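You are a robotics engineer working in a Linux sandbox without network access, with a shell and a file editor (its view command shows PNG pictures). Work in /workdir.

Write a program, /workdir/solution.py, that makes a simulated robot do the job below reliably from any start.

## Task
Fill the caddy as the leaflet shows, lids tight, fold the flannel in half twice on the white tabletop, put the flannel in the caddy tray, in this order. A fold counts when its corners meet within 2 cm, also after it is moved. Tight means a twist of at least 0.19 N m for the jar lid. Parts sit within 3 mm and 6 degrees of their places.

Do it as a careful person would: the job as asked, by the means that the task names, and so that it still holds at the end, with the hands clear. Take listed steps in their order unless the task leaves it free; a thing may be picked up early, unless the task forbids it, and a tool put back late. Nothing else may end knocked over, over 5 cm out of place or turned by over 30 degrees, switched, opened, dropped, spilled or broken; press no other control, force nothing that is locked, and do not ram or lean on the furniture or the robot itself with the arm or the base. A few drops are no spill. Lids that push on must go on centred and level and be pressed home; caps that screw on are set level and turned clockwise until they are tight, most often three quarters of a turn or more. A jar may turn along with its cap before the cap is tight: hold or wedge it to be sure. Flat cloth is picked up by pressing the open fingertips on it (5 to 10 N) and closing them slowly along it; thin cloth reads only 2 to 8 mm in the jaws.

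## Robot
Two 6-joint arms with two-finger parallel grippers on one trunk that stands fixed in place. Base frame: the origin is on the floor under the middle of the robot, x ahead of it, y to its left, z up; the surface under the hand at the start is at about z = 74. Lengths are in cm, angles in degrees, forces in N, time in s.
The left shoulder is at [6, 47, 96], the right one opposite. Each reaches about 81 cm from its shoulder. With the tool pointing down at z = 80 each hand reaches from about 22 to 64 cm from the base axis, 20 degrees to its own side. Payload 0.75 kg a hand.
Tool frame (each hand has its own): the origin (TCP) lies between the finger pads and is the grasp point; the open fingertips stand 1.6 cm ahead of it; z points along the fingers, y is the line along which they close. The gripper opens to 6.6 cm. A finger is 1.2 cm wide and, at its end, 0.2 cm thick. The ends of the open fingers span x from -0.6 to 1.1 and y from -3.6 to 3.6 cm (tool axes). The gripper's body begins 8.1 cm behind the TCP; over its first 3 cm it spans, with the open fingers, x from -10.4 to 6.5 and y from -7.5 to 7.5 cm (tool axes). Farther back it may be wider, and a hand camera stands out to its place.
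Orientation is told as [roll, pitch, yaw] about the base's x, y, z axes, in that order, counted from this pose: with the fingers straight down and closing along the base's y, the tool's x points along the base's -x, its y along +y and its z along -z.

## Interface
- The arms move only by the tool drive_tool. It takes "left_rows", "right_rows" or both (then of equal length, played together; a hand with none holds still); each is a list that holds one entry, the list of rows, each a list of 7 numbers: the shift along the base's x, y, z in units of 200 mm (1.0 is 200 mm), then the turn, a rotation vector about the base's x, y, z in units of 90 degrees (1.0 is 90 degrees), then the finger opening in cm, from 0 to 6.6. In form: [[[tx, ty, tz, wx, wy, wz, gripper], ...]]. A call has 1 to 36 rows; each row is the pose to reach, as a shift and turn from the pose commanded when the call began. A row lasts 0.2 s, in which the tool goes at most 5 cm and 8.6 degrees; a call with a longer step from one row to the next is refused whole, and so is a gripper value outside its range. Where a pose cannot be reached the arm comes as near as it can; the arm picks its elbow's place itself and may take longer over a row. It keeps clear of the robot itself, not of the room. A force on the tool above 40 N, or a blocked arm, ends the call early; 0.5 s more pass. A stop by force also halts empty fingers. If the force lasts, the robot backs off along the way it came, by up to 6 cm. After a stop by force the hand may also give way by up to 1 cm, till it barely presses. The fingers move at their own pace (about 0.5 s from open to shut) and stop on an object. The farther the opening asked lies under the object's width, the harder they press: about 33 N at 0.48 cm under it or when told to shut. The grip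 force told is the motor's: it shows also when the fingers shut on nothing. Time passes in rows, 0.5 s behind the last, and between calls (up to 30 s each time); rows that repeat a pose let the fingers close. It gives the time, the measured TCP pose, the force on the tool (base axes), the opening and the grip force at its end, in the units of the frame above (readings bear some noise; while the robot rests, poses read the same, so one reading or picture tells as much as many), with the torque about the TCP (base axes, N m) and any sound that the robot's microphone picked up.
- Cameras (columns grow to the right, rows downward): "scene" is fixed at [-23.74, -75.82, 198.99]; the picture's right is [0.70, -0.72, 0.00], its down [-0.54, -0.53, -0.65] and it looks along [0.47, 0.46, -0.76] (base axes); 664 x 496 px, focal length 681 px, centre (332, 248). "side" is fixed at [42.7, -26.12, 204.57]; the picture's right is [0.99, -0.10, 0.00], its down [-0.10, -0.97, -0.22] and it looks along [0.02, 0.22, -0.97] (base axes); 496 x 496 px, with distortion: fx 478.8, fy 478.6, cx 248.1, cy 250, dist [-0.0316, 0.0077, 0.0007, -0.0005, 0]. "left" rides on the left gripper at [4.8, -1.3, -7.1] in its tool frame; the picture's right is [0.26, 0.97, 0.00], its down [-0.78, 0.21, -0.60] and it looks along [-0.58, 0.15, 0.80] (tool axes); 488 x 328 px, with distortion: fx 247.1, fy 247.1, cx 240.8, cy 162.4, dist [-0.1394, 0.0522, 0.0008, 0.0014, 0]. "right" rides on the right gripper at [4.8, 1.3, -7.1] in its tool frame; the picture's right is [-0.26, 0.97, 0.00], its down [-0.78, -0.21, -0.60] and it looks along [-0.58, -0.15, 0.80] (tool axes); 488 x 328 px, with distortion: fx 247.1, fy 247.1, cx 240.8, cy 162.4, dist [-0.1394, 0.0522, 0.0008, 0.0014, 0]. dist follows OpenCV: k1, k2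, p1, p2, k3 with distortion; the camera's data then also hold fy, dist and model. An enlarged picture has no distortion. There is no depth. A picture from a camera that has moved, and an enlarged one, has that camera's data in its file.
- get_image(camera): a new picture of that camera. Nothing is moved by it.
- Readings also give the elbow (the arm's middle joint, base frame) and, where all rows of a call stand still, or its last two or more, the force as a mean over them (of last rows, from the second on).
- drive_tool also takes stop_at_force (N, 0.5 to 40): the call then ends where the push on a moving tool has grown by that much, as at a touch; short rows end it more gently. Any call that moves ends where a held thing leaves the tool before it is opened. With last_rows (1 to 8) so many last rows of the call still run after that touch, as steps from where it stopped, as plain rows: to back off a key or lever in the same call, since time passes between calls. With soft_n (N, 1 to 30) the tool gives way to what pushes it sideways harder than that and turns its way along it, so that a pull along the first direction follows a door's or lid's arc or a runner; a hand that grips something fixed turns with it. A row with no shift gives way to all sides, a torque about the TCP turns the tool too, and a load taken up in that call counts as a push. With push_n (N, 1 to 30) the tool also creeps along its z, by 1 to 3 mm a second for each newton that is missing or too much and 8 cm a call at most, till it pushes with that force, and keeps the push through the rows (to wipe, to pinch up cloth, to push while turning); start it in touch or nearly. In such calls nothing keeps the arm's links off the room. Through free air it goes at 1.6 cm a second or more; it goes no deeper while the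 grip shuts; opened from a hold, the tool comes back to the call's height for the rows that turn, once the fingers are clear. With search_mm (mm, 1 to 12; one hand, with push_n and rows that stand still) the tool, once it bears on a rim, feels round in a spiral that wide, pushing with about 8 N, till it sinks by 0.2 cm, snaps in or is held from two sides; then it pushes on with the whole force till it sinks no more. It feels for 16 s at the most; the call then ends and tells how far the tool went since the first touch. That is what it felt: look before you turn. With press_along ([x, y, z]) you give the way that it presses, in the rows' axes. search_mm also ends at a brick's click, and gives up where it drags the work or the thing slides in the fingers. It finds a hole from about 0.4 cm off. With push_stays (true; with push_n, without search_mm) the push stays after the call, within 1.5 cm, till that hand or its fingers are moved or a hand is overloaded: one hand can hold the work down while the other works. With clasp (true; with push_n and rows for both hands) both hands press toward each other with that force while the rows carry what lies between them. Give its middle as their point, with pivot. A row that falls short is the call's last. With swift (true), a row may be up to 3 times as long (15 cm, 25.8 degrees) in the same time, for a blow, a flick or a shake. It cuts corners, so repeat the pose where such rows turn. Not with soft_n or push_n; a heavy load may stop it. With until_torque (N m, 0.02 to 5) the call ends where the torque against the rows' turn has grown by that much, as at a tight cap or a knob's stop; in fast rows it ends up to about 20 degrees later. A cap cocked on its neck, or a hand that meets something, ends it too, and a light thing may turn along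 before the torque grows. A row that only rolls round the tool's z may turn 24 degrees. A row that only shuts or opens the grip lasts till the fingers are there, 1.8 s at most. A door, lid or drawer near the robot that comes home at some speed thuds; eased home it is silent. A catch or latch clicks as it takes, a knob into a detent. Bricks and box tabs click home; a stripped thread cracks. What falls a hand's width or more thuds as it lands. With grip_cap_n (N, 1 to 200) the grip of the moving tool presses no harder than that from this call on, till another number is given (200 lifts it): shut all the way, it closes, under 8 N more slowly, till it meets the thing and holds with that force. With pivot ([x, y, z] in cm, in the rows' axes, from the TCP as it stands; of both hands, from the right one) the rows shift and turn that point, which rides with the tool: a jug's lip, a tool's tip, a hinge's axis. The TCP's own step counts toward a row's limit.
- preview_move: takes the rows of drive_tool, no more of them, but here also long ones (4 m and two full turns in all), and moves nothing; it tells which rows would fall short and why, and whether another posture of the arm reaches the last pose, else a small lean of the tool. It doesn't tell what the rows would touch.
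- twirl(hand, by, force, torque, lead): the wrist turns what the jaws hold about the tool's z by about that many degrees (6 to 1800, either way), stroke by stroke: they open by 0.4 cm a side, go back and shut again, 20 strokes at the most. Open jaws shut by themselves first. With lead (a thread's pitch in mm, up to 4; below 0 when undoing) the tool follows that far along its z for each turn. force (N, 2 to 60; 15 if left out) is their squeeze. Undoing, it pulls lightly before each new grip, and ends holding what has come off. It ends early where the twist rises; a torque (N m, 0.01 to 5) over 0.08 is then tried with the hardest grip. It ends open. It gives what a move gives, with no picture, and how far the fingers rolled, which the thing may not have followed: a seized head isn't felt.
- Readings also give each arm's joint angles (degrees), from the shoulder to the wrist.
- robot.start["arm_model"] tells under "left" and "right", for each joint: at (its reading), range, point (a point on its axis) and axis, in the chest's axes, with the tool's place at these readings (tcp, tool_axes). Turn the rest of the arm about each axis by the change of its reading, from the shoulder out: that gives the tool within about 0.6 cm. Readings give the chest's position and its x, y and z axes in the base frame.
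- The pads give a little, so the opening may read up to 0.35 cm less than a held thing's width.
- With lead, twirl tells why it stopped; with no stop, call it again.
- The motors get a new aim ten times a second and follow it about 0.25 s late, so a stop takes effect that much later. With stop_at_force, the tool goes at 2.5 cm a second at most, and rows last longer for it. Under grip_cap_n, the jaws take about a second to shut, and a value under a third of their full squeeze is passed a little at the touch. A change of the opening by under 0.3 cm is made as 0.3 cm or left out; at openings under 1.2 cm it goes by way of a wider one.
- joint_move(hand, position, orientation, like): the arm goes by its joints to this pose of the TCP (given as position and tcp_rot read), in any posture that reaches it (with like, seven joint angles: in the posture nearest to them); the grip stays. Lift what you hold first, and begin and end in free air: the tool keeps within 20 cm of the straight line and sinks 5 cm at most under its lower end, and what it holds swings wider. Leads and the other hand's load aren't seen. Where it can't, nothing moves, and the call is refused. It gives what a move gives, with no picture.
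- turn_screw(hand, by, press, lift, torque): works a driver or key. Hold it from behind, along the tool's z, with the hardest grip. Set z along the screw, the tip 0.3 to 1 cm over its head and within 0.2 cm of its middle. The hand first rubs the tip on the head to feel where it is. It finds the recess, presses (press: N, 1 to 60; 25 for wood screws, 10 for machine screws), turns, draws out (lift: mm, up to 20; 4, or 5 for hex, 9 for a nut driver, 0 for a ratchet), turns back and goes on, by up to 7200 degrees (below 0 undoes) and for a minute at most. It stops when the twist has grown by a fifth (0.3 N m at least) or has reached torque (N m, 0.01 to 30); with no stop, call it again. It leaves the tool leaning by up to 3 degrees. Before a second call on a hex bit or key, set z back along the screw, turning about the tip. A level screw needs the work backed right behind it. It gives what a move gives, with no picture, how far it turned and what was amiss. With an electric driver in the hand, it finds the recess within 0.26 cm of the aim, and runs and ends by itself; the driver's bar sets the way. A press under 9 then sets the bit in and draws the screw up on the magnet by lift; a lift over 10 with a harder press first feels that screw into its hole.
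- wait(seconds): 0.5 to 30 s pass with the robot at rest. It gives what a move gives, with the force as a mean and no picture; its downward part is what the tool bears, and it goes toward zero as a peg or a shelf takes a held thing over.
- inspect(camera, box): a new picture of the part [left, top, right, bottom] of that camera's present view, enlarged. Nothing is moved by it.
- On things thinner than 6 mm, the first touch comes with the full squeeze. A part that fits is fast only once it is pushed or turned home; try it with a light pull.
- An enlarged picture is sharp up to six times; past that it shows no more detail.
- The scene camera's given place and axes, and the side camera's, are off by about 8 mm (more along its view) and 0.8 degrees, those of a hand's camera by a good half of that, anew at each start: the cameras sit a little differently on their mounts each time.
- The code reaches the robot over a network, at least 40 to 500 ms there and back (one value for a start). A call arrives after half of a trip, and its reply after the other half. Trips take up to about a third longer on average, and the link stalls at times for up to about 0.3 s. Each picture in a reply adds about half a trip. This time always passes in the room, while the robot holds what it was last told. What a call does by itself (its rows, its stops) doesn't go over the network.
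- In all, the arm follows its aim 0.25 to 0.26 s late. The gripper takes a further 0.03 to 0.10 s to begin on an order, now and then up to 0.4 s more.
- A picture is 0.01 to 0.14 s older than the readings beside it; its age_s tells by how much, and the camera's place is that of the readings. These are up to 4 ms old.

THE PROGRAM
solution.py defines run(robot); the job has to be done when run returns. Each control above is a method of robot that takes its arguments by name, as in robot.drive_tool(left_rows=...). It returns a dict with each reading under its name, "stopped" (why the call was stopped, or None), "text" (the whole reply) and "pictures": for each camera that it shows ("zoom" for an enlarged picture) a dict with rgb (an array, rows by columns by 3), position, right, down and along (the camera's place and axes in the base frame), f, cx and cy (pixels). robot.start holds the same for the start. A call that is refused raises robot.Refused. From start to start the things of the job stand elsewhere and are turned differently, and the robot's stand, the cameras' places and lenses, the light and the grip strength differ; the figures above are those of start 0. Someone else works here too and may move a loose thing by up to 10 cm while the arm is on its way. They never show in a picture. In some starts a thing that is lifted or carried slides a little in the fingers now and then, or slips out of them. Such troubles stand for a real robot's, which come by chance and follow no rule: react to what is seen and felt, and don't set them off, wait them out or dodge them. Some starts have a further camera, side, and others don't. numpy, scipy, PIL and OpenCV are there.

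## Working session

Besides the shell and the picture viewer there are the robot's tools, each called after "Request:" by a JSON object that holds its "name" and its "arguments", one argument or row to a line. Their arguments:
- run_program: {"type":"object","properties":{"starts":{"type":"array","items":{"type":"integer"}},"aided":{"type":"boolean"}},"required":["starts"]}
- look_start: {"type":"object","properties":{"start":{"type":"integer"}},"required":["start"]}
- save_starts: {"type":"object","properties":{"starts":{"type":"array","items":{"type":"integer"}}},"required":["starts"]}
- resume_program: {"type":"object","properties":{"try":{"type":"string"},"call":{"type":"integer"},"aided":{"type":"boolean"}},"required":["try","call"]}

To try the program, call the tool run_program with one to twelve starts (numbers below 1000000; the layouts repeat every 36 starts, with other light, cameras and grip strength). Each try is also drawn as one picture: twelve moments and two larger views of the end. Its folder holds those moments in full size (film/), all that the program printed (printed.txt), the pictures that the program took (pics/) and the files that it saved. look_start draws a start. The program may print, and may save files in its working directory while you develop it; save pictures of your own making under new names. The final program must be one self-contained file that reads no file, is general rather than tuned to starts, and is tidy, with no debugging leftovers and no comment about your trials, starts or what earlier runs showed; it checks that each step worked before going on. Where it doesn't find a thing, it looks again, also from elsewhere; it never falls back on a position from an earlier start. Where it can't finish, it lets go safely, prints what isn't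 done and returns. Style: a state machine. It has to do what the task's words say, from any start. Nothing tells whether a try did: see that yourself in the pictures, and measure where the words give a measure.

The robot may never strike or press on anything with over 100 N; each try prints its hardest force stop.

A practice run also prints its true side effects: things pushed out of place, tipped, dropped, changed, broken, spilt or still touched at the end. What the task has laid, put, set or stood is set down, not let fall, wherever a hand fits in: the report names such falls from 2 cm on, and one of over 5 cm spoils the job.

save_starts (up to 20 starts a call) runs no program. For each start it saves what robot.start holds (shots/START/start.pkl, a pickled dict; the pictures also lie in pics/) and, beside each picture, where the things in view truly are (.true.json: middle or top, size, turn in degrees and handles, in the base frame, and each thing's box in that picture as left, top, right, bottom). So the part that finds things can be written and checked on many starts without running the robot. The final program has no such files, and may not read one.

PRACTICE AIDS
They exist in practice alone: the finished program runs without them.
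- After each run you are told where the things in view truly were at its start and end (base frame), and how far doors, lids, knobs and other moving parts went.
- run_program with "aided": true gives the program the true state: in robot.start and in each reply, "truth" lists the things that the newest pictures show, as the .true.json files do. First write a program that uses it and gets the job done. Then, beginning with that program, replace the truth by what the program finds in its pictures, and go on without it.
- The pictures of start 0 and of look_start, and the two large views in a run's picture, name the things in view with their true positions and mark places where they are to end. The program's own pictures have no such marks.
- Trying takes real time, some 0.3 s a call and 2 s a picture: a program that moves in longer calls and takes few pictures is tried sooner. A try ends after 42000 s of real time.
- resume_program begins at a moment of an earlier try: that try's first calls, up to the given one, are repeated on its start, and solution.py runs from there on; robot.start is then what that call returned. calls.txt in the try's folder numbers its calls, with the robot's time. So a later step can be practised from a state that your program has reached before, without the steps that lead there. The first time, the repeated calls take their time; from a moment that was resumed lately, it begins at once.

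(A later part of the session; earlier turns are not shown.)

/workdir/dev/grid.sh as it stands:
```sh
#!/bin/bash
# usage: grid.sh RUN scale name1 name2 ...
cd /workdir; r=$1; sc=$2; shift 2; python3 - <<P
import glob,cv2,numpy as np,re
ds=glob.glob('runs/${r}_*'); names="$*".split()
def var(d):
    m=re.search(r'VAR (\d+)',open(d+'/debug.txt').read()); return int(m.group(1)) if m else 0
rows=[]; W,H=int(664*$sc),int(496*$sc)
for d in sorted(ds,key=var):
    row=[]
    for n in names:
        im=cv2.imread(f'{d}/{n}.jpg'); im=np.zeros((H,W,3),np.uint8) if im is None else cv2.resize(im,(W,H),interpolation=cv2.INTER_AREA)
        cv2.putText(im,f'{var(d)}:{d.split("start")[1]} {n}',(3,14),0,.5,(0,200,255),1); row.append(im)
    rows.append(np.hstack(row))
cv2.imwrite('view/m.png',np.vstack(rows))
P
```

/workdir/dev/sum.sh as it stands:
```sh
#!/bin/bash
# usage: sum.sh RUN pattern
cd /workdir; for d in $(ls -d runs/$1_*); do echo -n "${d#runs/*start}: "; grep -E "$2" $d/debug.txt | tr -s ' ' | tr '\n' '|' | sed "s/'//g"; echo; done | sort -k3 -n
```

Request:
{"name": "run_program", "arguments": {
  "starts": [33,69,105,141,177,213],
  "aided": true
}}

```text
start 33: the program ran to its end; ended at 131 s after 65 calls; force stops 0; side effects: none; picture: runs/055_start33/film.png
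truly, at the start (base frame, cm): caddy middle [46.9, -31.0, 75.5], turned 70.0 degrees; soaking jar middle [32.6, 28.0, 76.8], turned -9.0 degrees; ring sieve middle [32.9, 40.0, 76.3], turned 20.0 degrees; silver wash bottle middle [48.6, 54.4, 78.5], turned 135.0 degrees; eye loupe middle [44.2, 34.2, 76.2], turned -122.0 degrees; ring brush middle [26.3, 32.2, 78.5], turned -59.0 degrees; jar lid middle [54.0, 41.6, 74.7], turned 42.0 degrees; bottle cap middle [50.0, 23.3, 75.0], turned -127.0 degrees; flannel middle [47.0, 6.3, 74.2], its own corners [[30.8, 19.1, 74.1], [33.7, -9.3, 74.3], [63.2, -6.6, 74.1], [60.5, 21.9, 74.1]], 97% lying open; white tabletop top [56.2, 7.5, 74.0], turned -90.0 degrees; caddy tray top [42.6, -29.5, 74.8], turned 70.0 degrees
truly, at the end (base frame, cm): caddy middle [46.9, -31.0, 75.5], turned 70.0 degrees; soaking jar middle [32.6, 28.0, 76.8], turned -9.0 degrees; ring sieve middle [32.9, 40.0, 76.3], turned 20.0 degrees; silver wash bottle middle [48.6, 54.4, 78.5], turned 135.0 degrees; eye loupe middle [44.2, 34.2, 76.2], turned -122.0 degrees; ring brush middle [26.3, 32.2, 78.5], turned -59.0 degrees; jar lid middle [54.0, 41.6, 74.7], turned 42.0 degrees; bottle cap middle [50.0, 23.3, 75.0], turned -127.0 degrees; flannel middle [38.9, 4.3, 75.0], its own corners [[49.4, 8.5, 74.1], [39.9, 6.0, 74.1], [41.5, -6.3, 74.1], [47.5, -3.8, 74.1]], 34% lying open; white tabletop top [56.2, 7.5, 74.0], turned -90.0 degrees; caddy tray top [42.6, -29.5, 74.8], turned 70.0 degrees

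start 69: the program ran to its end; ended at 130 s after 65 calls; force stops 0; side effects: none; picture: runs/055_start69/film.png
truly, at the start (base frame, cm): caddy middle [46.9, -31.1, 75.5], turned 70.0 degrees; soaking jar middle [32.6, 27.9, 76.8], turned -9.0 degrees; ring sieve middle [32.9, 40.0, 76.3], turned 20.0 degrees; silver wash bottle middle [48.6, 54.3, 78.5], turned 135.0 degrees; eye loupe middle [44.2, 34.2, 76.2], turned -122.0 degrees; ring brush middle [26.3, 32.2, 78.5], turned -59.0 degrees; jar lid middle [54.0, 41.6, 74.7], turned 42.0 degrees; bottle cap middle [50.0, 23.3, 75.0], turned -127.0 degrees; flannel middle [47.0, 6.3, 74.2], its own corners [[30.8, 19.1, 74.1], [33.6, -9.3, 74.3], [63.2, -6.6, 74.1], [60.5, 21.9, 74.1]], 97% lying open; white tabletop top [56.2, 7.5, 74.0], turned -90.0 degrees; caddy tray top [42.6, -29.5, 74.8], turned 70.0 degrees
truly, at the end (base frame, cm): caddy middle [46.9, -31.1, 75.5], turned 70.0 degrees; soaking jar middle [32.6, 27.9, 76.8], turned -9.0 degrees; ring sieve middle [32.9, 40.0, 76.3], turned 20.0 degrees; silver wash bottle middle [48.6, 54.3, 78.5], turned 135.0 degrees; eye loupe middle [44.2, 34.2, 76.2], turned -122.0 degrees; ring brush middle [26.3, 32.2, 78.5], turned -59.0 degrees; jar lid middle [54.0, 41.6, 74.7], turned 42.0 degrees; bottle cap middle [50.0, 23.3, 75.0], turned -127.0 degrees; flannel middle [39.2, 2.6, 75.0], its own corners [[47.4, 11.0, 75.0], [42.7, 5.6, 74.2], [44.7, -7.7, 74.1], [46.3, -9.3, 74.1]], 35% lying open; white tabletop top [56.2, 7.5, 74.0], turned -90.0 degrees; caddy tray top [42.6, -29.5, 74.8], turned 70.0 degrees

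start 105: the program ran to its end; ended at 123 s after 57 calls; force stops 0; side effects: none; picture: runs/055_start105/film.png
truly, at the start (base frame, cm): caddy middle [46.9, -31.1, 75.5], turned 70.0 degrees; soaking jar middle [32.6, 27.9, 76.8], turned -9.0 degrees; ring sieve middle [32.9, 40.0, 76.3], turned 20.0 degrees; silver wash bottle middle [48.6, 54.3, 78.5], turned 135.0 degrees; eye loupe middle [44.2, 34.2, 76.2], turned -122.0 degrees; ring brush middle [26.3, 32.2, 78.5], turned -59.0 degrees; jar lid middle [54.0, 41.6, 74.7], turned 42.0 degrees; bottle cap middle [50.0, 23.3, 75.0], turned -127.0 degrees; flannel middle [47.0, 6.3, 74.2], its own corners [[30.8, 19.1, 74.1], [33.6, -9.3, 74.3], [63.2, -6.6, 74.1], [60.5, 21.9, 74.1]], 97% lying open; white tabletop top [56.2, 7.5, 74.0], turned -90.0 degrees; caddy tray top [42.6, -29.5, 74.8], turned 70.0 degrees
truly, at the end (base frame, cm): caddy middle [46.9, -31.1, 75.5], turned 70.0 degrees; soaking jar middle [32.6, 27.9, 76.8], turned -9.0 degrees; ring sieve middle [32.9, 40.0, 76.3], turned 20.0 degrees; silver wash bottle middle [48.6, 54.3, 78.5], turned 135.0 degrees; eye loupe middle [44.2, 34.2, 76.2], turned -122.0 degrees; ring brush middle [26.3, 32.2, 78.5], turned -59.0 degrees; jar lid middle [54.0, 41.6, 74.7], turned 42.0 degrees; bottle cap middle [50.0, 23.3, 75.0], turned -127.0 degrees; flannel middle [38.9, -0.2, 74.6], its own corners [[47.0, -7.4, 74.1], [43.1, -8.1, 74.1], [38.8, -10.3, 74.1], [44.4, -9.0, 74.1]], 31% lying open; white tabletop top [56.2, 7.5, 74.0], turned -90.0 degrees; caddy tray top [42.6, -29.5, 74.8], turned 70.0 degrees

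start 141: the program ran to its end; ended at 151 s after 66 calls; force stops 0; side effects: none; picture: runs/055_start141/film.png
truly, at the start (base frame, cm): caddy middle [46.9, -31.1, 75.5], turned 70.0 degrees; soaking jar middle [32.6, 27.9, 76.8], turned -9.0 degrees; ring sieve middle [32.9, 40.0, 76.3], turned 20.0 degrees; silver wash bottle middle [48.6, 54.3, 78.5], turned 135.0 degrees; eye loupe middle [44.2, 34.2, 76.2], turned -122.0 degrees; ring brush middle [26.3, 32.2, 78.5], turned -59.0 degrees; jar lid middle [54.0, 41.6, 74.7], turned 42.0 degrees; bottle cap middle [50.0, 23.3, 75.0], turned -127.0 degrees; flannel middle [47.0, 6.3, 74.2], its own corners [[30.8, 19.1, 74.1], [33.6, -9.3, 74.3], [63.2, -6.6, 74.1], [60.5, 21.9, 74.1]], 97% lying open; white tabletop top [56.2, 7.5, 74.0], turned -90.0 degrees; caddy tray top [42.6, -29.5, 74.8], turned 70.0 degrees
truly, at the end (base frame, cm): caddy middle [46.9, -31.1, 75.5], turned 70.0 degrees; soaking jar middle [32.6, 27.9, 76.8], turned -9.0 degrees; ring sieve middle [32.9, 40.0, 76.3], turned 20.0 degrees; silver wash bottle middle [48.6, 54.3, 78.5], turned 135.0 degrees; eye loupe middle [44.2, 34.2, 76.2], turned -122.0 degrees; ring brush middle [26.3, 32.2, 78.5], turned -59.0 degrees; jar lid middle [54.0, 41.6, 74.7], turned 42.0 degrees; bottle cap middle [50.0, 23.3, 75.0], turned -127.0 degrees; flannel middle [36.5, 1.5, 74.9], its own corners [[47.1, -3.0, 74.1], [40.0, -6.4, 74.3], [38.1, -7.4, 74.1], [45.2, -5.1, 74.1]], 31% lying open; white tabletop top [56.2, 7.5, 74.0], turned -90.0 degrees; caddy tray top [42.6, -29.5, 74.8], turned 70.0 degrees

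start 177: the program ran to its end; ended at 129 s after 56 calls; force stops 0; side effects: none; picture: runs/055_start177/film.png
truly, at the start (base frame, cm): caddy middle [46.9, -31.1, 75.5], turned 70.0 degrees; soaking jar middle [32.6, 27.9, 76.8], turned -9.0 degrees; ring sieve middle [32.9, 40.0, 76.3], turned 20.0 degrees; silver wash bottle middle [48.6, 54.3, 78.5], turned 135.0 degrees; eye loupe middle [44.2, 34.2, 76.2], turned -122.0 degrees; ring brush middle [26.3, 32.2, 78.5], turned -59.0 degrees; jar lid middle [54.0, 41.6, 74.7], turned 42.0 degrees; bottle cap middle [50.0, 23.3, 75.0], turned -127.0 degrees; flannel middle [47.0, 6.3, 74.2], its own corners [[30.8, 19.1, 74.1], [33.6, -9.3, 74.3], [63.2, -6.6, 74.1], [60.5, 21.9, 74.1]], 97% lying open; white tabletop top [56.2, 7.5, 74.0], turned -90.0 degrees; caddy tray top [42.6, -29.5, 74.8], turned 70.0 degrees
truly, at the end (base frame, cm): caddy middle [46.9, -31.1, 75.5], turned 70.0 degrees; soaking jar middle [32.6, 27.9, 76.8], turned -9.0 degrees; ring sieve middle [32.9, 40.0, 76.3], turned 20.0 degrees; silver wash bottle middle [48.6, 54.3, 78.5], turned 135.0 degrees; eye loupe middle [44.2, 34.2, 76.2], turned -122.0 degrees; ring brush middle [26.3, 32.2, 78.5], turned -59.0 degrees; jar lid middle [54.0, 41.6, 74.7], turned 42.0 degrees; bottle cap middle [50.0, 23.3, 75.0], turned -127.0 degrees; flannel middle [38.1, -0.1, 74.6], its own corners [[46.9, -7.4, 74.1], [39.4, -9.1, 74.4], [37.4, -9.6, 74.1], [45.2, -8.9, 74.1]], 32% lying open; white tabletop top [56.2, 7.5, 74.0], turned -90.0 degrees; caddy tray top [42.6, -29.5, 74.8], turned 70.0 degrees

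start 213: the program ran to its end; ended at 127 s after 56 calls; force stops 0; side effects: none; picture: runs/055_start213/film.png
truly, at the start (base frame, cm): caddy middle [46.9, -31.0, 75.5], turned 70.0 degrees; soaking jar middle [32.6, 28.0, 76.8], turned -9.0 degrees; ring sieve middle [32.9, 40.0, 76.3], turned 20.0 degrees; silver wash bottle middle [48.6, 54.4, 78.5], turned 135.0 degrees; eye loupe middle [44.2, 34.2, 76.2], turned -122.0 degrees; ring brush middle [26.3, 32.2, 78.5], turned -59.0 degrees; jar lid middle [54.0, 41.6, 74.7], turned 42.0 degrees; bottle cap middle [50.0, 23.3, 75.0], turned -127.0 degrees; flannel middle [47.0, 6.3, 74.2], its own corners [[30.8, 19.1, 74.1], [33.7, -9.3, 74.3], [63.2, -6.6, 74.1], [60.5, 21.9, 74.1]], 97% lying open; white tabletop top [56.2, 7.5, 74.0], turned -90.0 degrees; caddy tray top [42.6, -29.5, 74.8], turned 70.0 degrees
truly, at the end (base frame, cm): caddy middle [46.9, -31.0, 75.5], turned 70.0 degrees; soaking jar middle [32.6, 28.0, 76.8], turned -9.0 degrees; ring sieve middle [32.9, 40.0, 76.3], turned 20.0 degrees; silver wash bottle middle [48.6, 54.4, 78.5], turned 135.0 degrees; eye loupe middle [44.2, 34.2, 76.2], turned -122.0 degrees; ring brush middle [26.3, 32.2, 78.5], turned -59.0 degrees; jar lid middle [54.0, 41.6, 74.7], turned 42.0 degrees; bottle cap middle [50.0, 23.3, 75.0], turned -127.0 degrees; flannel middle [38.1, 0.1, 74.6], its own corners [[46.7, -7.2, 74.1], [39.8, -8.3, 74.2], [35.8, -10.0, 74.1], [45.9, -8.3, 74.1]], 32% lying open; white tabletop top [56.2, 7.5, 74.0], turned -90.0 degrees; caddy tray top [42.6, -29.5, 74.8], turned 70.0 degrees
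```

```bash
cd /workdir && dev/sum.sh 055 'VAR|GAP1|FOLD2|STOP'; dev/grid.sh 055 0.4 t1 t3 t4
```

```text
213: VAR 0|GAP1 [[0.6, -0.0, 0.2], [0.7, 0.1, 0.1]] z [0.1 0.1 0.2 0.3]|FOLD2 W14.6 t0.17 g-0.03/-0.00 W0.22 L0.19 [-1.4 1.2 1.6 -0.7] [ -8. -10.3 -14. -10.7] laid -4.1/-1.6 6.8/1.1 6.0/-0.0 s11.21 END -4.1/-1.6 6.9/0.9 6.1/-0.2 s11.25|
69: VAR 1|GAP1 [[5.7, -1.7, 0.0], [0.6, -2.1, 0.0]] z [0.1 0.1 0.1 0.1]|FOLD2 W15.9 t0.13 g-0.01/-0.00 W0.25 t0.12 g-0.03/-0.01 W0.87 [-0.1 0. 0.6 -1.6] [-12.6 -17.1 -16. -10.3] laid 1.1/-13.4 4.9/5.2 2.5/-15.2 s20.56 END 1.2/-13.4 5.0/5.1 2.7/-15.1 s20.35|
105: VAR 2|GAP1 [[0.7, -0.0, 0.1], [0.4, -0.1, 0.2]] z [0.1 0.1 0.3 0.2]|FOLD2 W14.6 t0.16 g-0.02/0.00 W0.22 L0.20 [-0.9 1.3 1.5 -0.7] [ -9.5 -12.5 -14.3 -10.8] laid -4.4/-2.2 3.9/0.8 1.4/-0.9 s8.84 END -4.4/-2.0 3.9/0.6 1.3/-0.9 s8.70|
141: VAR 3|GAP1 [[0.4, 0.1, 0.2], [0.4, -0.0, 0.2]] z [0.1 0.1 0.3 0.3]|FOLD2 W14.8 t0.12 g0.01/-0.01 W0.24 t0.14 g-0.01/-0.00 W0.24 [-1.5 1.5 1. -1.5] [ -9. -10. -13.4 -11. ] laid -1.9/-1.0 7.2/3.3 5.1/1.3 s10.06 END -1.9/-1.0 7.2/3.2 5.2/1.2 s10.02|
177: VAR 4|GAP1 [[0.8, -0.0, 0.1], [0.7, -0.0, 0.2]] z [0.1 0.1 0.3 0.2]|FOLD2 W14.6 t0.16 g-0.02/-0.00 W0.23 L0.23 [-0.9 1.2 1.2 -0.8] [ -8.2 -9.8 -14. -10.5] laid -1.9/-0.5 7.8/1.4 6.0/0.0 s9.90 END -2.0/-0.4 7.6/1.3 5.8/-0.1 s9.75|
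33: VAR 5|GAP1 [[0.6, -0.0, 0.1], [0.4, -0.0, 0.2]] z [0.1 0.1 0.3 0.2]|FOLD2 W14.8 t0.06 g0.00/0.02 W0.21 t0.15 g-0.02/-0.02 W0.22 [-0.1 0.5 0.7 -0.9] [-10.2 -17.4 -17.4 -11.6] laid 1.1/-12.3 9.4/2.3 7.2/-10.1 s16.82 END 1.2/-12.3 9.6/2.2 7.3/-10.0 s16.78|
```

View /workdir/view/m.png

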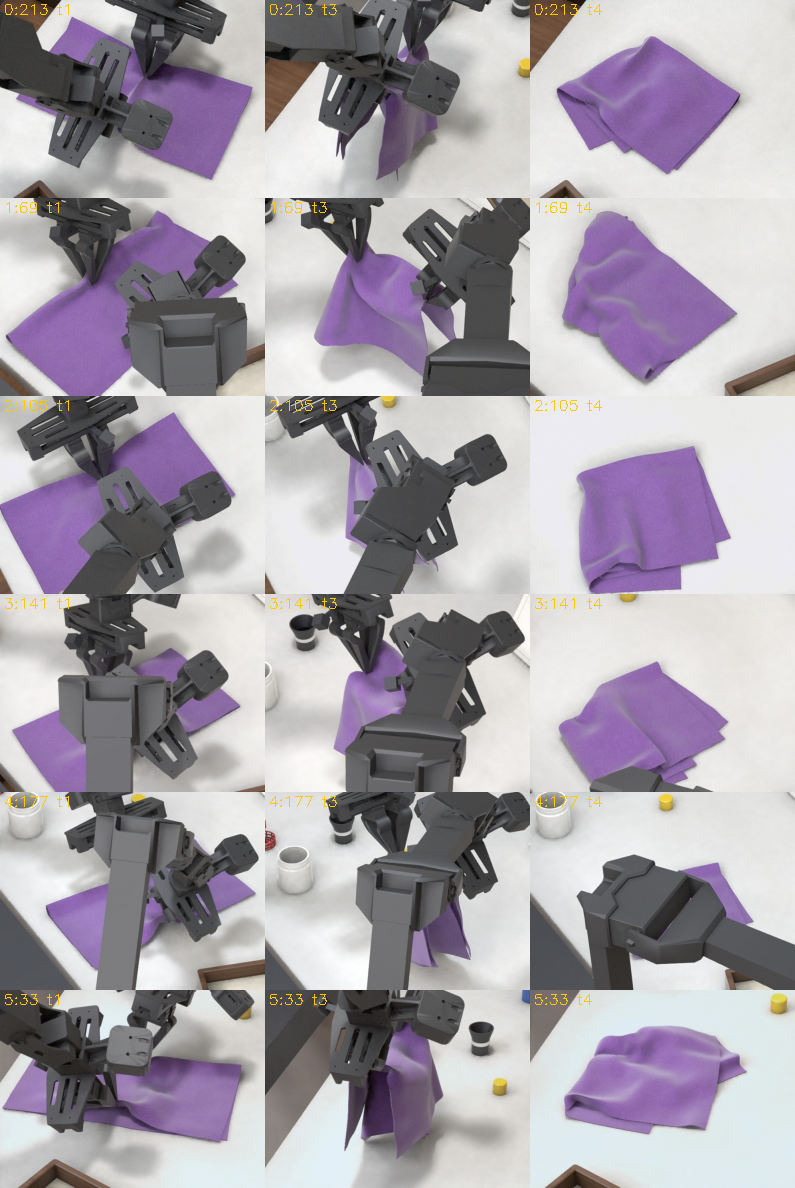

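```bash
cd /workdir; dev/sum.sh 040 'VAR|RUCK|FOLD2' | cut -c1-420; echo; dev/sum.sh 043 'VAR|RUCK|SADD' | cut -c1-300; echo; dev/sum.sh 053 'VAR|FOLD2' | cut -c1-330; echo; dev/sum.sh 025 'VAR|width|FOLD2|GAP' | cut -c1-400;  dev/sum.sh 027 'VAR|width|FOLD2' | cut -c1-400; sed -n 86,110p dev/cl2.py | cut -c1-260; sed -n 13,32p dev/cl2.py | cut -c1-300
```

```text
105: VAR 0|RUCK [-1.2 0.7 1. -1.2] [-1.1 0.5 0.8 -1.1]|FOLD2 R0.25 [-0.6 0.7 0.6 -0.6] [-11.1 -14.7 -13.1 -12.9] laid -0.9/7.2 -1.2/3.8 -3.0/6.8 s7.42 open -0.8/7.3 -1.2/3.8 -3.0/6.8 s7.42 END -0.8/7.3 -1.2/3.8 -3.0/6.8 s7.42|
69: VAR 1|RUCK [0. 0. 0. 0.] [0. 0. 0. 0.]|FOLD2 R0.47 [-1.4 1.8 2. -2.5] [-14.3 -13.9 -13.5 -12.9] laid -0.2/1.5 -0.1/-2.8 -3.1/-2.7 s5.08 open -0.2/1.5 -0.0/-2.9 -3.0/-2.8 s5.14 END -0.2/1.5 -0.0/-2.9 -3.0/-2.8 s5.14|
33: VAR 2|RUCK [-2.4 1.3 1.4 -2.4] [-2.2 1.3 1.4 -2.2]|FOLD2 R0.36 [-0.9 1.6 1.6 -1.8] [-12.6 -10.5 -10.5 -11.8] laid 1.0/0.1 0.7/-3.7 -1.2/-3.8 s4.54 open 1.0/0.1 0.6/-3.7 -1.3/-3.9 s4.61 END 1.0/0.1 0.6/-3.7 -1.3/-3.9 s4.61|

69: VAR 0|
213: VAR 1|
105: VAR 2|
33: VAR 3|

213: VAR 0|FOLD2 L0.36 [-0.6 0.6 0.6 -0.6] [-3.4 3.6 3.5 -3.4] [3.2 3. 3.2 3.3] R0.29 [-3.3 -3.9 -4.1 -3.8] END -1.0/-0.5 1.0/0.2 1.0/0.3 s2.22|
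33: VAR 1|FOLD2 L0.28 [-0.2 0.4 0.9 -0.7] [-4.8 5.9 6.3 -5.2] [5.1 2.5 2.9 5.4] R0.29 [-2.6 -3.6 -5.1 -3.7] END -2.0/-0.6 1.9/2.4 0.4/2.1 s4.92|
69: VAR 2|FOLD2 L0.32 [ 0.1 -0.2 -0.2 0.2] [-1.5 0.6 1.9 -1.2] [4.2 4. 4.5 4. ] R0.34 [-11.8 -12.1 -8. -4.2] END -3.5/-4.2 -2.9/-9.3 -6.4/-10.0 s11.84|
141: VAR 3|FOLD2 L0.46 [-0.5 0.9 0.8 -0.4] [-4.8 6. 5.9 -4.5] [5.4 3.3 3.6 5.6] R0.73 [-3.6 -4.6 -5.3 -3.2] END -1.9/1.2 0.6/-0.5 -1.7/-0.3 s2.97|
177: VAR 4|FOLD2 L0.32 [-0.3 0.6 0.6 -0.6] [-3.5 3.3 3.2 -3.8] [3.1 3.6 3.8 3.6] R0.34 [-10.8 -9.6 -4.7 -4.5] END -5.0/-1.3 -4.3/-6.5 -4.5/-6.5 s7.86|
105: VAR 5|FOLD2 L0.31 [-0.5 0.8 0.8 -0.5] [-6.6 6.7 6.5 -6.7] [4.6 2.4 2.6 5. ] R0.70 [-3.3 -4.3 -7.1 -3.9] END -2.1/-0.7 2.7/1.6 -0.5/1.3 s5.35|

33: VAR 0 {sr: 2.0, w: 4.2, F: 7} {kind: diag}|width 0.2 0.2 [-0.08 0. 0.05] [-0.01 0.1 -0.07] [ 0.17 -0.07 0.04] [ 0.17 0.11 -0.11]|GAP1 [ 0.9 -0.11] [ 0.4 -0. ]|GAP1r [-0.11 -1. ] [-0.1 -0.4]|width 0.53 0.46 [-0.09 0.13 -0.23] [-0.31 -0.24 -0.34] [ 0.15 -0.03 -0.23] [-0.11 -0.15 -0.37]|FOLD2 [[-0.1, 0.3, 1.7], [-0.5, 0.4, -0.1], [0.4, 0.1, 0.1]] SPREAD 1.87|
141: VAR 0 {sr: 2.0}|width 0.22 0.22 [-0.05 0.01 0.03] [-0.07 -0.03 -0.06] [-0.04 -0.04 0.02] [ 0.07 0.11 -0.05]|width 0.37 0.44 [-0.13 0.03 -0.22] [-0.09 -0.09 -0.29] [-0. -0.02 -0.19] [-0.03 -0.02 -0.31]|FOLD2 [[-0.3, 0.2, 3.2], [-0.2, 0.3, -0.8], [0.4, 0.1, 0.1]] SPREAD 3.56|
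69: VAR 1 {sr: 3.2}|width 0.25 0.21 [-0.21 -0.01 -0.02] [-0.08 -0.01 -0.13] [ 0.02 -0.03 -0.03] [ 0.04 0.11 -0.13]|width 0.29 0.21 [-0.18 0.05 -0.27] [-0.11 -0.18 -0.46] [ 0.1 0.02 -0.29] [-0.17 0.06 -0.45]|FOLD2 [[3.2, 7.4, 5.5], [-11.6, -6.2, -10.5], [0.1, 0.1, 0.1]] SPREAD 12.06|
105: VAR 2 {sr: 2.0, off1: 0.2, off2: -0.3}|width 0.2 0.2 [-0.03 -0.03 0.01] [-0.28 -0.07 -0.06] [ 0.26 -0.16 0.03] [-0.1 -0.06 -0.08]|width 0.34 0.36 [-0.14 0.06 -0.25] [-0.15 -0.09 -0.35] [ 0.05 0.06 -0.25] [ 0.01 0.04 -0.36]|FOLD2 [[3.1, 1.1, 2.9], [-2.4, 0.8, -0.1], [0.1, 0.1, 0.2]] SPREAD 3.92|
33: VAR 3 {sr: 3.2, off1: 0.2, off2: -0.3, F: 5, w: 4.6}|width 0.2 0.2 [-0.01 -0.09 0.06] [-0.06 0.03 -0.07] [ 0.12 -0.16 0.03] [ 0.21 0.05 -0.11]|width 0.9 0.55 [-0.07 0.12 -0.15] [-0.13 -0.17 -0.39] [ 0.06 0.13 -0.18] [-0.11 -0.08 -0.45]|FOLD2 [[0.5, 1.2, 3.0], [-1.1, 0.9, -0.2], [0.3, 0.1, 0.1]] SPREAD 3.01|
177: VAR 4 {sr: 2.0}|width 0.19 0.21 [-0.21 0.06 -0.09] [-0.15 -0.09 -0.13] [-0.04 0.09 -0.11] [ 0.04 -0.04 -0.11]|width 0.36 0.19 [-0.13 0.15 -0.34] [-0.1 -0.14 -0.38] [ 0.04 0.09 -0.37] [ 0.11 -0.02 -0.44]|FOLD2 [[3.0, 9.9, 4.2], [-17.6, -2.3, -16.7], [0.1, 0.1, 0.1]] SPREAD 17.89|
def hang2(rig,e,RS,w,F,end,d,z=74.15,h=.7,RS2=None,look=None,run=22,seq=None):
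    L,Rr=rig.left,rig.right; half=length(e[L]-e[Rr])/2
    both(rig,{k:[tip_pose(RS[k],e[k]+10*UP)] for k in e})
    if seq is None: a=pinch3(rig,{k:(RS[k],e[k]) for k in e},w,F,z)
    else:
        a=pinch3(rig,{L:(RS[L],e[L])},w,F,z); rig.move(L,tip_pose(RS[L],a[L]+seq*UP),pace=1)
        if look: look('l')
        a.update(pinch3(rig,{Rr:(RS[Rr],e[Rr])},w,F,z))
    if look: look('a')
    both(rig,{k:tip_pose(RS[k],a[k]+16*UP) for k in e},1.5); RS=RS2 or RS
    if look: look('b')
    P={k:taut(at_height(end+s*half*Y,z),d,run,14,h) for k,s in ((L,1),(Rr,-1))}
    both(rig,{k:tip_pose(RS[k],P[k][0]+2*UP) for k in e},1.5); tips(rig,RS,P)
    rig.play({k:[k.q+k.lag]*4 for k in a},{k:[1,2,3,4] for k in a})
    both(rig,{k:shifted(k.pose,4*UP+d) for k in a},1.5)
def precurl(robot,rig,eyes,arm,c,out,w=4.2,inset=.9):
    lean=math.radians(22); g=c-(inset+w/2)*out; yaw=wrap(heading(out)-math.pi/2); yaw=yaw if abs(wrap(yaw-arm.bearing(g)))<math.pi/2 else wrap(yaw+math.pi)
    R=hand_rotation(yaw,lean); rig.move(arm,tip_pose(R,g+9*UP)); pinch3(rig,{arm:(R,g)},w,6,74.25)
    rig.move(arm,shifted(arm.pose,.8*UP),pace=1); rig.set_grip(arm,4,4); rig.move(arm,shifted(arm.pose,8*UP))
def folds2(robot,rig,eyes,sl=13.4,sr=2.5,w=4.2,F=7,seq=.5,curl=True):
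    L,Rr=rig.left,rig.right
    C=drag(robot,rig,eyes,27); lean=math.radians(14); along=unit(at_height(C[3]+C[0]-C[2]-C[1],0))
    both(rig,{k:shifted(k.pose,6*UP) for k in rig.arms})
    hang2(rig,{L:(C[3]+C[0])/2-3.3*along,Rr:(C[2]+C[1])/2+3.3*along},{L:hand_rotation(heading(-along),lean),Rr:hand_rotation(heading(along),lean)},4.2,7,np.array([31,1,0]),-X,RS2={L:hand_rotation(-math.pi/2,lean),Rr:hand_rotation(math.pi/2,lean)},run=20)
    both(rig,{k:shifted(k.pose,6*UP) for k in rig.arms})
def two_folds(robot,rig,eyes,sr=2.0,w=4.2,F=7,off1=0,off2=0,pics=False):
    L,Rr=rig.left,rig.right
    C=drag(robot,rig,eyes,27); lean=math.radians(14); along=unit(at_height(C[3]+C[0]-C[2]-C[1],0))
    both(rig,{k:shifted(k.pose,6*UP) for k in rig.arms})
    hang_fold(rig,{L:(C[3]+C[0])/2-3.3*along+off1*X,Rr:(C[2]+C[1])/2+3.3*along+off1*X},{L:hand_rotation(heading(-along),lean),Rr:hand_rotation(heading(along),lean)},4.2,7,np.array([32,3,0]),-X,RS2={L:hand_rotation(-math.pi/2,lean),Rr:hand_rotation(math.pi/2,lean)})
    both(rig,{k:shifted(k.pose,6*UP) for k in rig.arms})
    C=truec(robot,eyes); dbg('GAP1',(C[3]-C[0])[:2],(C[2]-C[1])[:2]); along=unit(at_height(C[3]+C[0]-C[2]-C[1],0))
    rotate_strip(rig,C.mean(0)-7*np.cross(along,UP),heading(along),np.array([40,5,74]),0); away(rig)
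    C=truec(robot,eyes); dbg('GAP1r',(C[3]-C[0])[:2],(C[2]-C[1])[:2]); save('s0',eyes.look('scene',np.array([40,3,74]),18))
    fw=unit(at_height(C[3]+C[0]-C[2]-C[1],0)); lf=np.cross(UP,fw); lean=math.radians(22)
    def look(t):
        D=truec(robot,eyes); dbg('MID',t,(D-C)@fw if t=='a' else D[:,2]-74)
        if pics: save('s'+t,eyes.look('scene',np.array([40,3,80]),16))
    m=C.mean(0)+off2*fw
    hang_fold(rig,{L:m+11.5*lf,Rr:m+sr*lf},{L:hand_rotation(heading(lf),lean,heading(-lf)),Rr:hand_rotation(heading(-lf),lean,heading(lf))},w,F,np.array([43,3,0]),X,74.25,.9,look=look)
    away(rig); C=truec(robot,eyes); save('s1',eyes.look('scene',np.array([37,4,74]),12)); dbg('FOLD2',report(C,Y,X),'SPREAD',spread(C))
def carry3(robot,rig,eyes,kind,pos=0,w=4.4,tilt=6,F=7,gap=.7):
    A=rig.right; C=truec(robot,eyes); O=carry(eyes.M,robot.truth['flannel']['corners']); m=at_height(O.mean(0),74); u=unit(at_height(O[length(O-C.mean(0)).argmin()]-m,0))
    o1,o2=rot_z(math.pi/4)@u,rot_z(-math.pi/4)@u
    d,s={'spine':(-o2,o1),'o1':(o1,o2),'o2':(o2,o1),'s1':(-o1,o2)}[kind]
```

```bash
cd /workdir && cat runs/055_start69/debug.txt | cut -c1-250; cat runs/055_start33/debug.txt | head -4 | cut -c1-250; cat runs/055_start69/calls.txt | head -24 | cut -c1-160; cat dev/harness.py | head -60
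```

```text
VAR 1
width stopped in row 7 (left hand): the held t 0.21 0.25 [-0.16 -0.03 -0.04] [-0.06 -0.03 -0.1 ] [ 0.24 -0.15  0.35] [0.07 0.19 0.46]
GAP1 [[5.7, -1.7, 0.0], [0.6, -2.1, 0.0]] z [0.1 0.1 0.1 0.1]
FOLD2 W15.9 t0.13 g-0.01/-0.00 W0.25 t0.12 g-0.03/-0.01 W0.87 [-0.1  0.   0.6 -1.6] [-12.6 -17.1 -16.  -10.3] laid 1.1/-13.4 4.9/5.2 2.5/-15.2 s20.56 END 1.2/-13.4 5.0/5.1 2.7/-15.1 s20.35
VAR 5
width  0.2 0.25 [-0.03 -0.04 -0.04] [-0.02  0.01 -0.08] [ 0.09 -0.07 -0.02] [ 0.16  0.05 -0.09]
GAP1 [[0.6, -0.0, 0.1], [0.4, -0.0, 0.2]] z [0.1 0.1 0.3 0.2]
FOLD2 W14.8 t0.06 g0.00/0.02 W0.21 t0.15 g-0.02/-0.02 W0.22 [-0.1  0.5  0.7 -0.9] [-10.2 -17.4 -17.4 -11.6] laid 1.1/-12.3 9.4/2.3 7.2/-10.1 s16.82 END 1.2/-12.3 9.6/2.2 7.3/-10.0 s16.78
1 0.1 s get_image
2 5.6 s drive_tool
3 6.6 s drive_tool
4 10.0 s drive_tool
5 11.2 s drive_tool
6 11.3 s get_image
7 12.5 s drive_tool
8 14.1 s drive_tool
9 15.5 s drive_tool
10 16.8 s drive_tool
11 17.8 s drive_tool
12 23.8 s drive_tool
13 25.2 s drive_tool
14 28.6 s drive_tool
15 30.2 s drive_tool
16 35.2 s drive_tool
17 37.6 s drive_tool
18 39.6 s drive_tool
19 39.7 s get_image
20 44.3 s drive_tool
21 45.7 s drive_tool
22 50.3 s drive_tool
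23 52.5 s drive_tool
24 59.7 s drive_tool
# ---- development harness (never part of the final program) ----
import pickle as _pk, time as _tm, os as _os
class Logged:
    def __init__(self, robot):
        self._r = robot; self.start = robot.start; self.Refused = robot.Refused
        self.n = 0; self.truth = {}
        self._f = open('log.pkl', 'wb')
        self._put('start', {}, robot.start)
    def _put(self, name, kw, r):
        d = {k: v for k, v in r.items() if k != 'pictures'}
        d['pictures'] = {c: {k: v for k, v in p.items() if k != 'rgb'} for c, p in r.get('pictures', {}).items()}
        for t in r.get('truth') or []: self.truth[t['name']] = t
        _pk.dump((self.n, name, kw, d), self._f); self._f.flush()
    def __getattr__(self, name):
        fn = getattr(self._r, name)
        def call(**kw):
            self.n += 1
            try: r = fn(**kw)
            except self.Refused as e:
                self._put(name, kw, {'refused': str(e)}); raise
            self._put(name, kw, r)
            return r
        return call
_dbg = open('debug.txt', 'w')
def dbg(*a):
    with np.printoptions(precision=2, suppress=True, linewidth=200):
        print(*[round(float(x), 2) if isinstance(x, (float, np.floating)) else x for x in a], file=_dbg, flush=True)

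def run(robot):
    import traceback
    try: main(robot)
    except Exception: dbg('CRASH',traceback.format_exc()[-700:])
```

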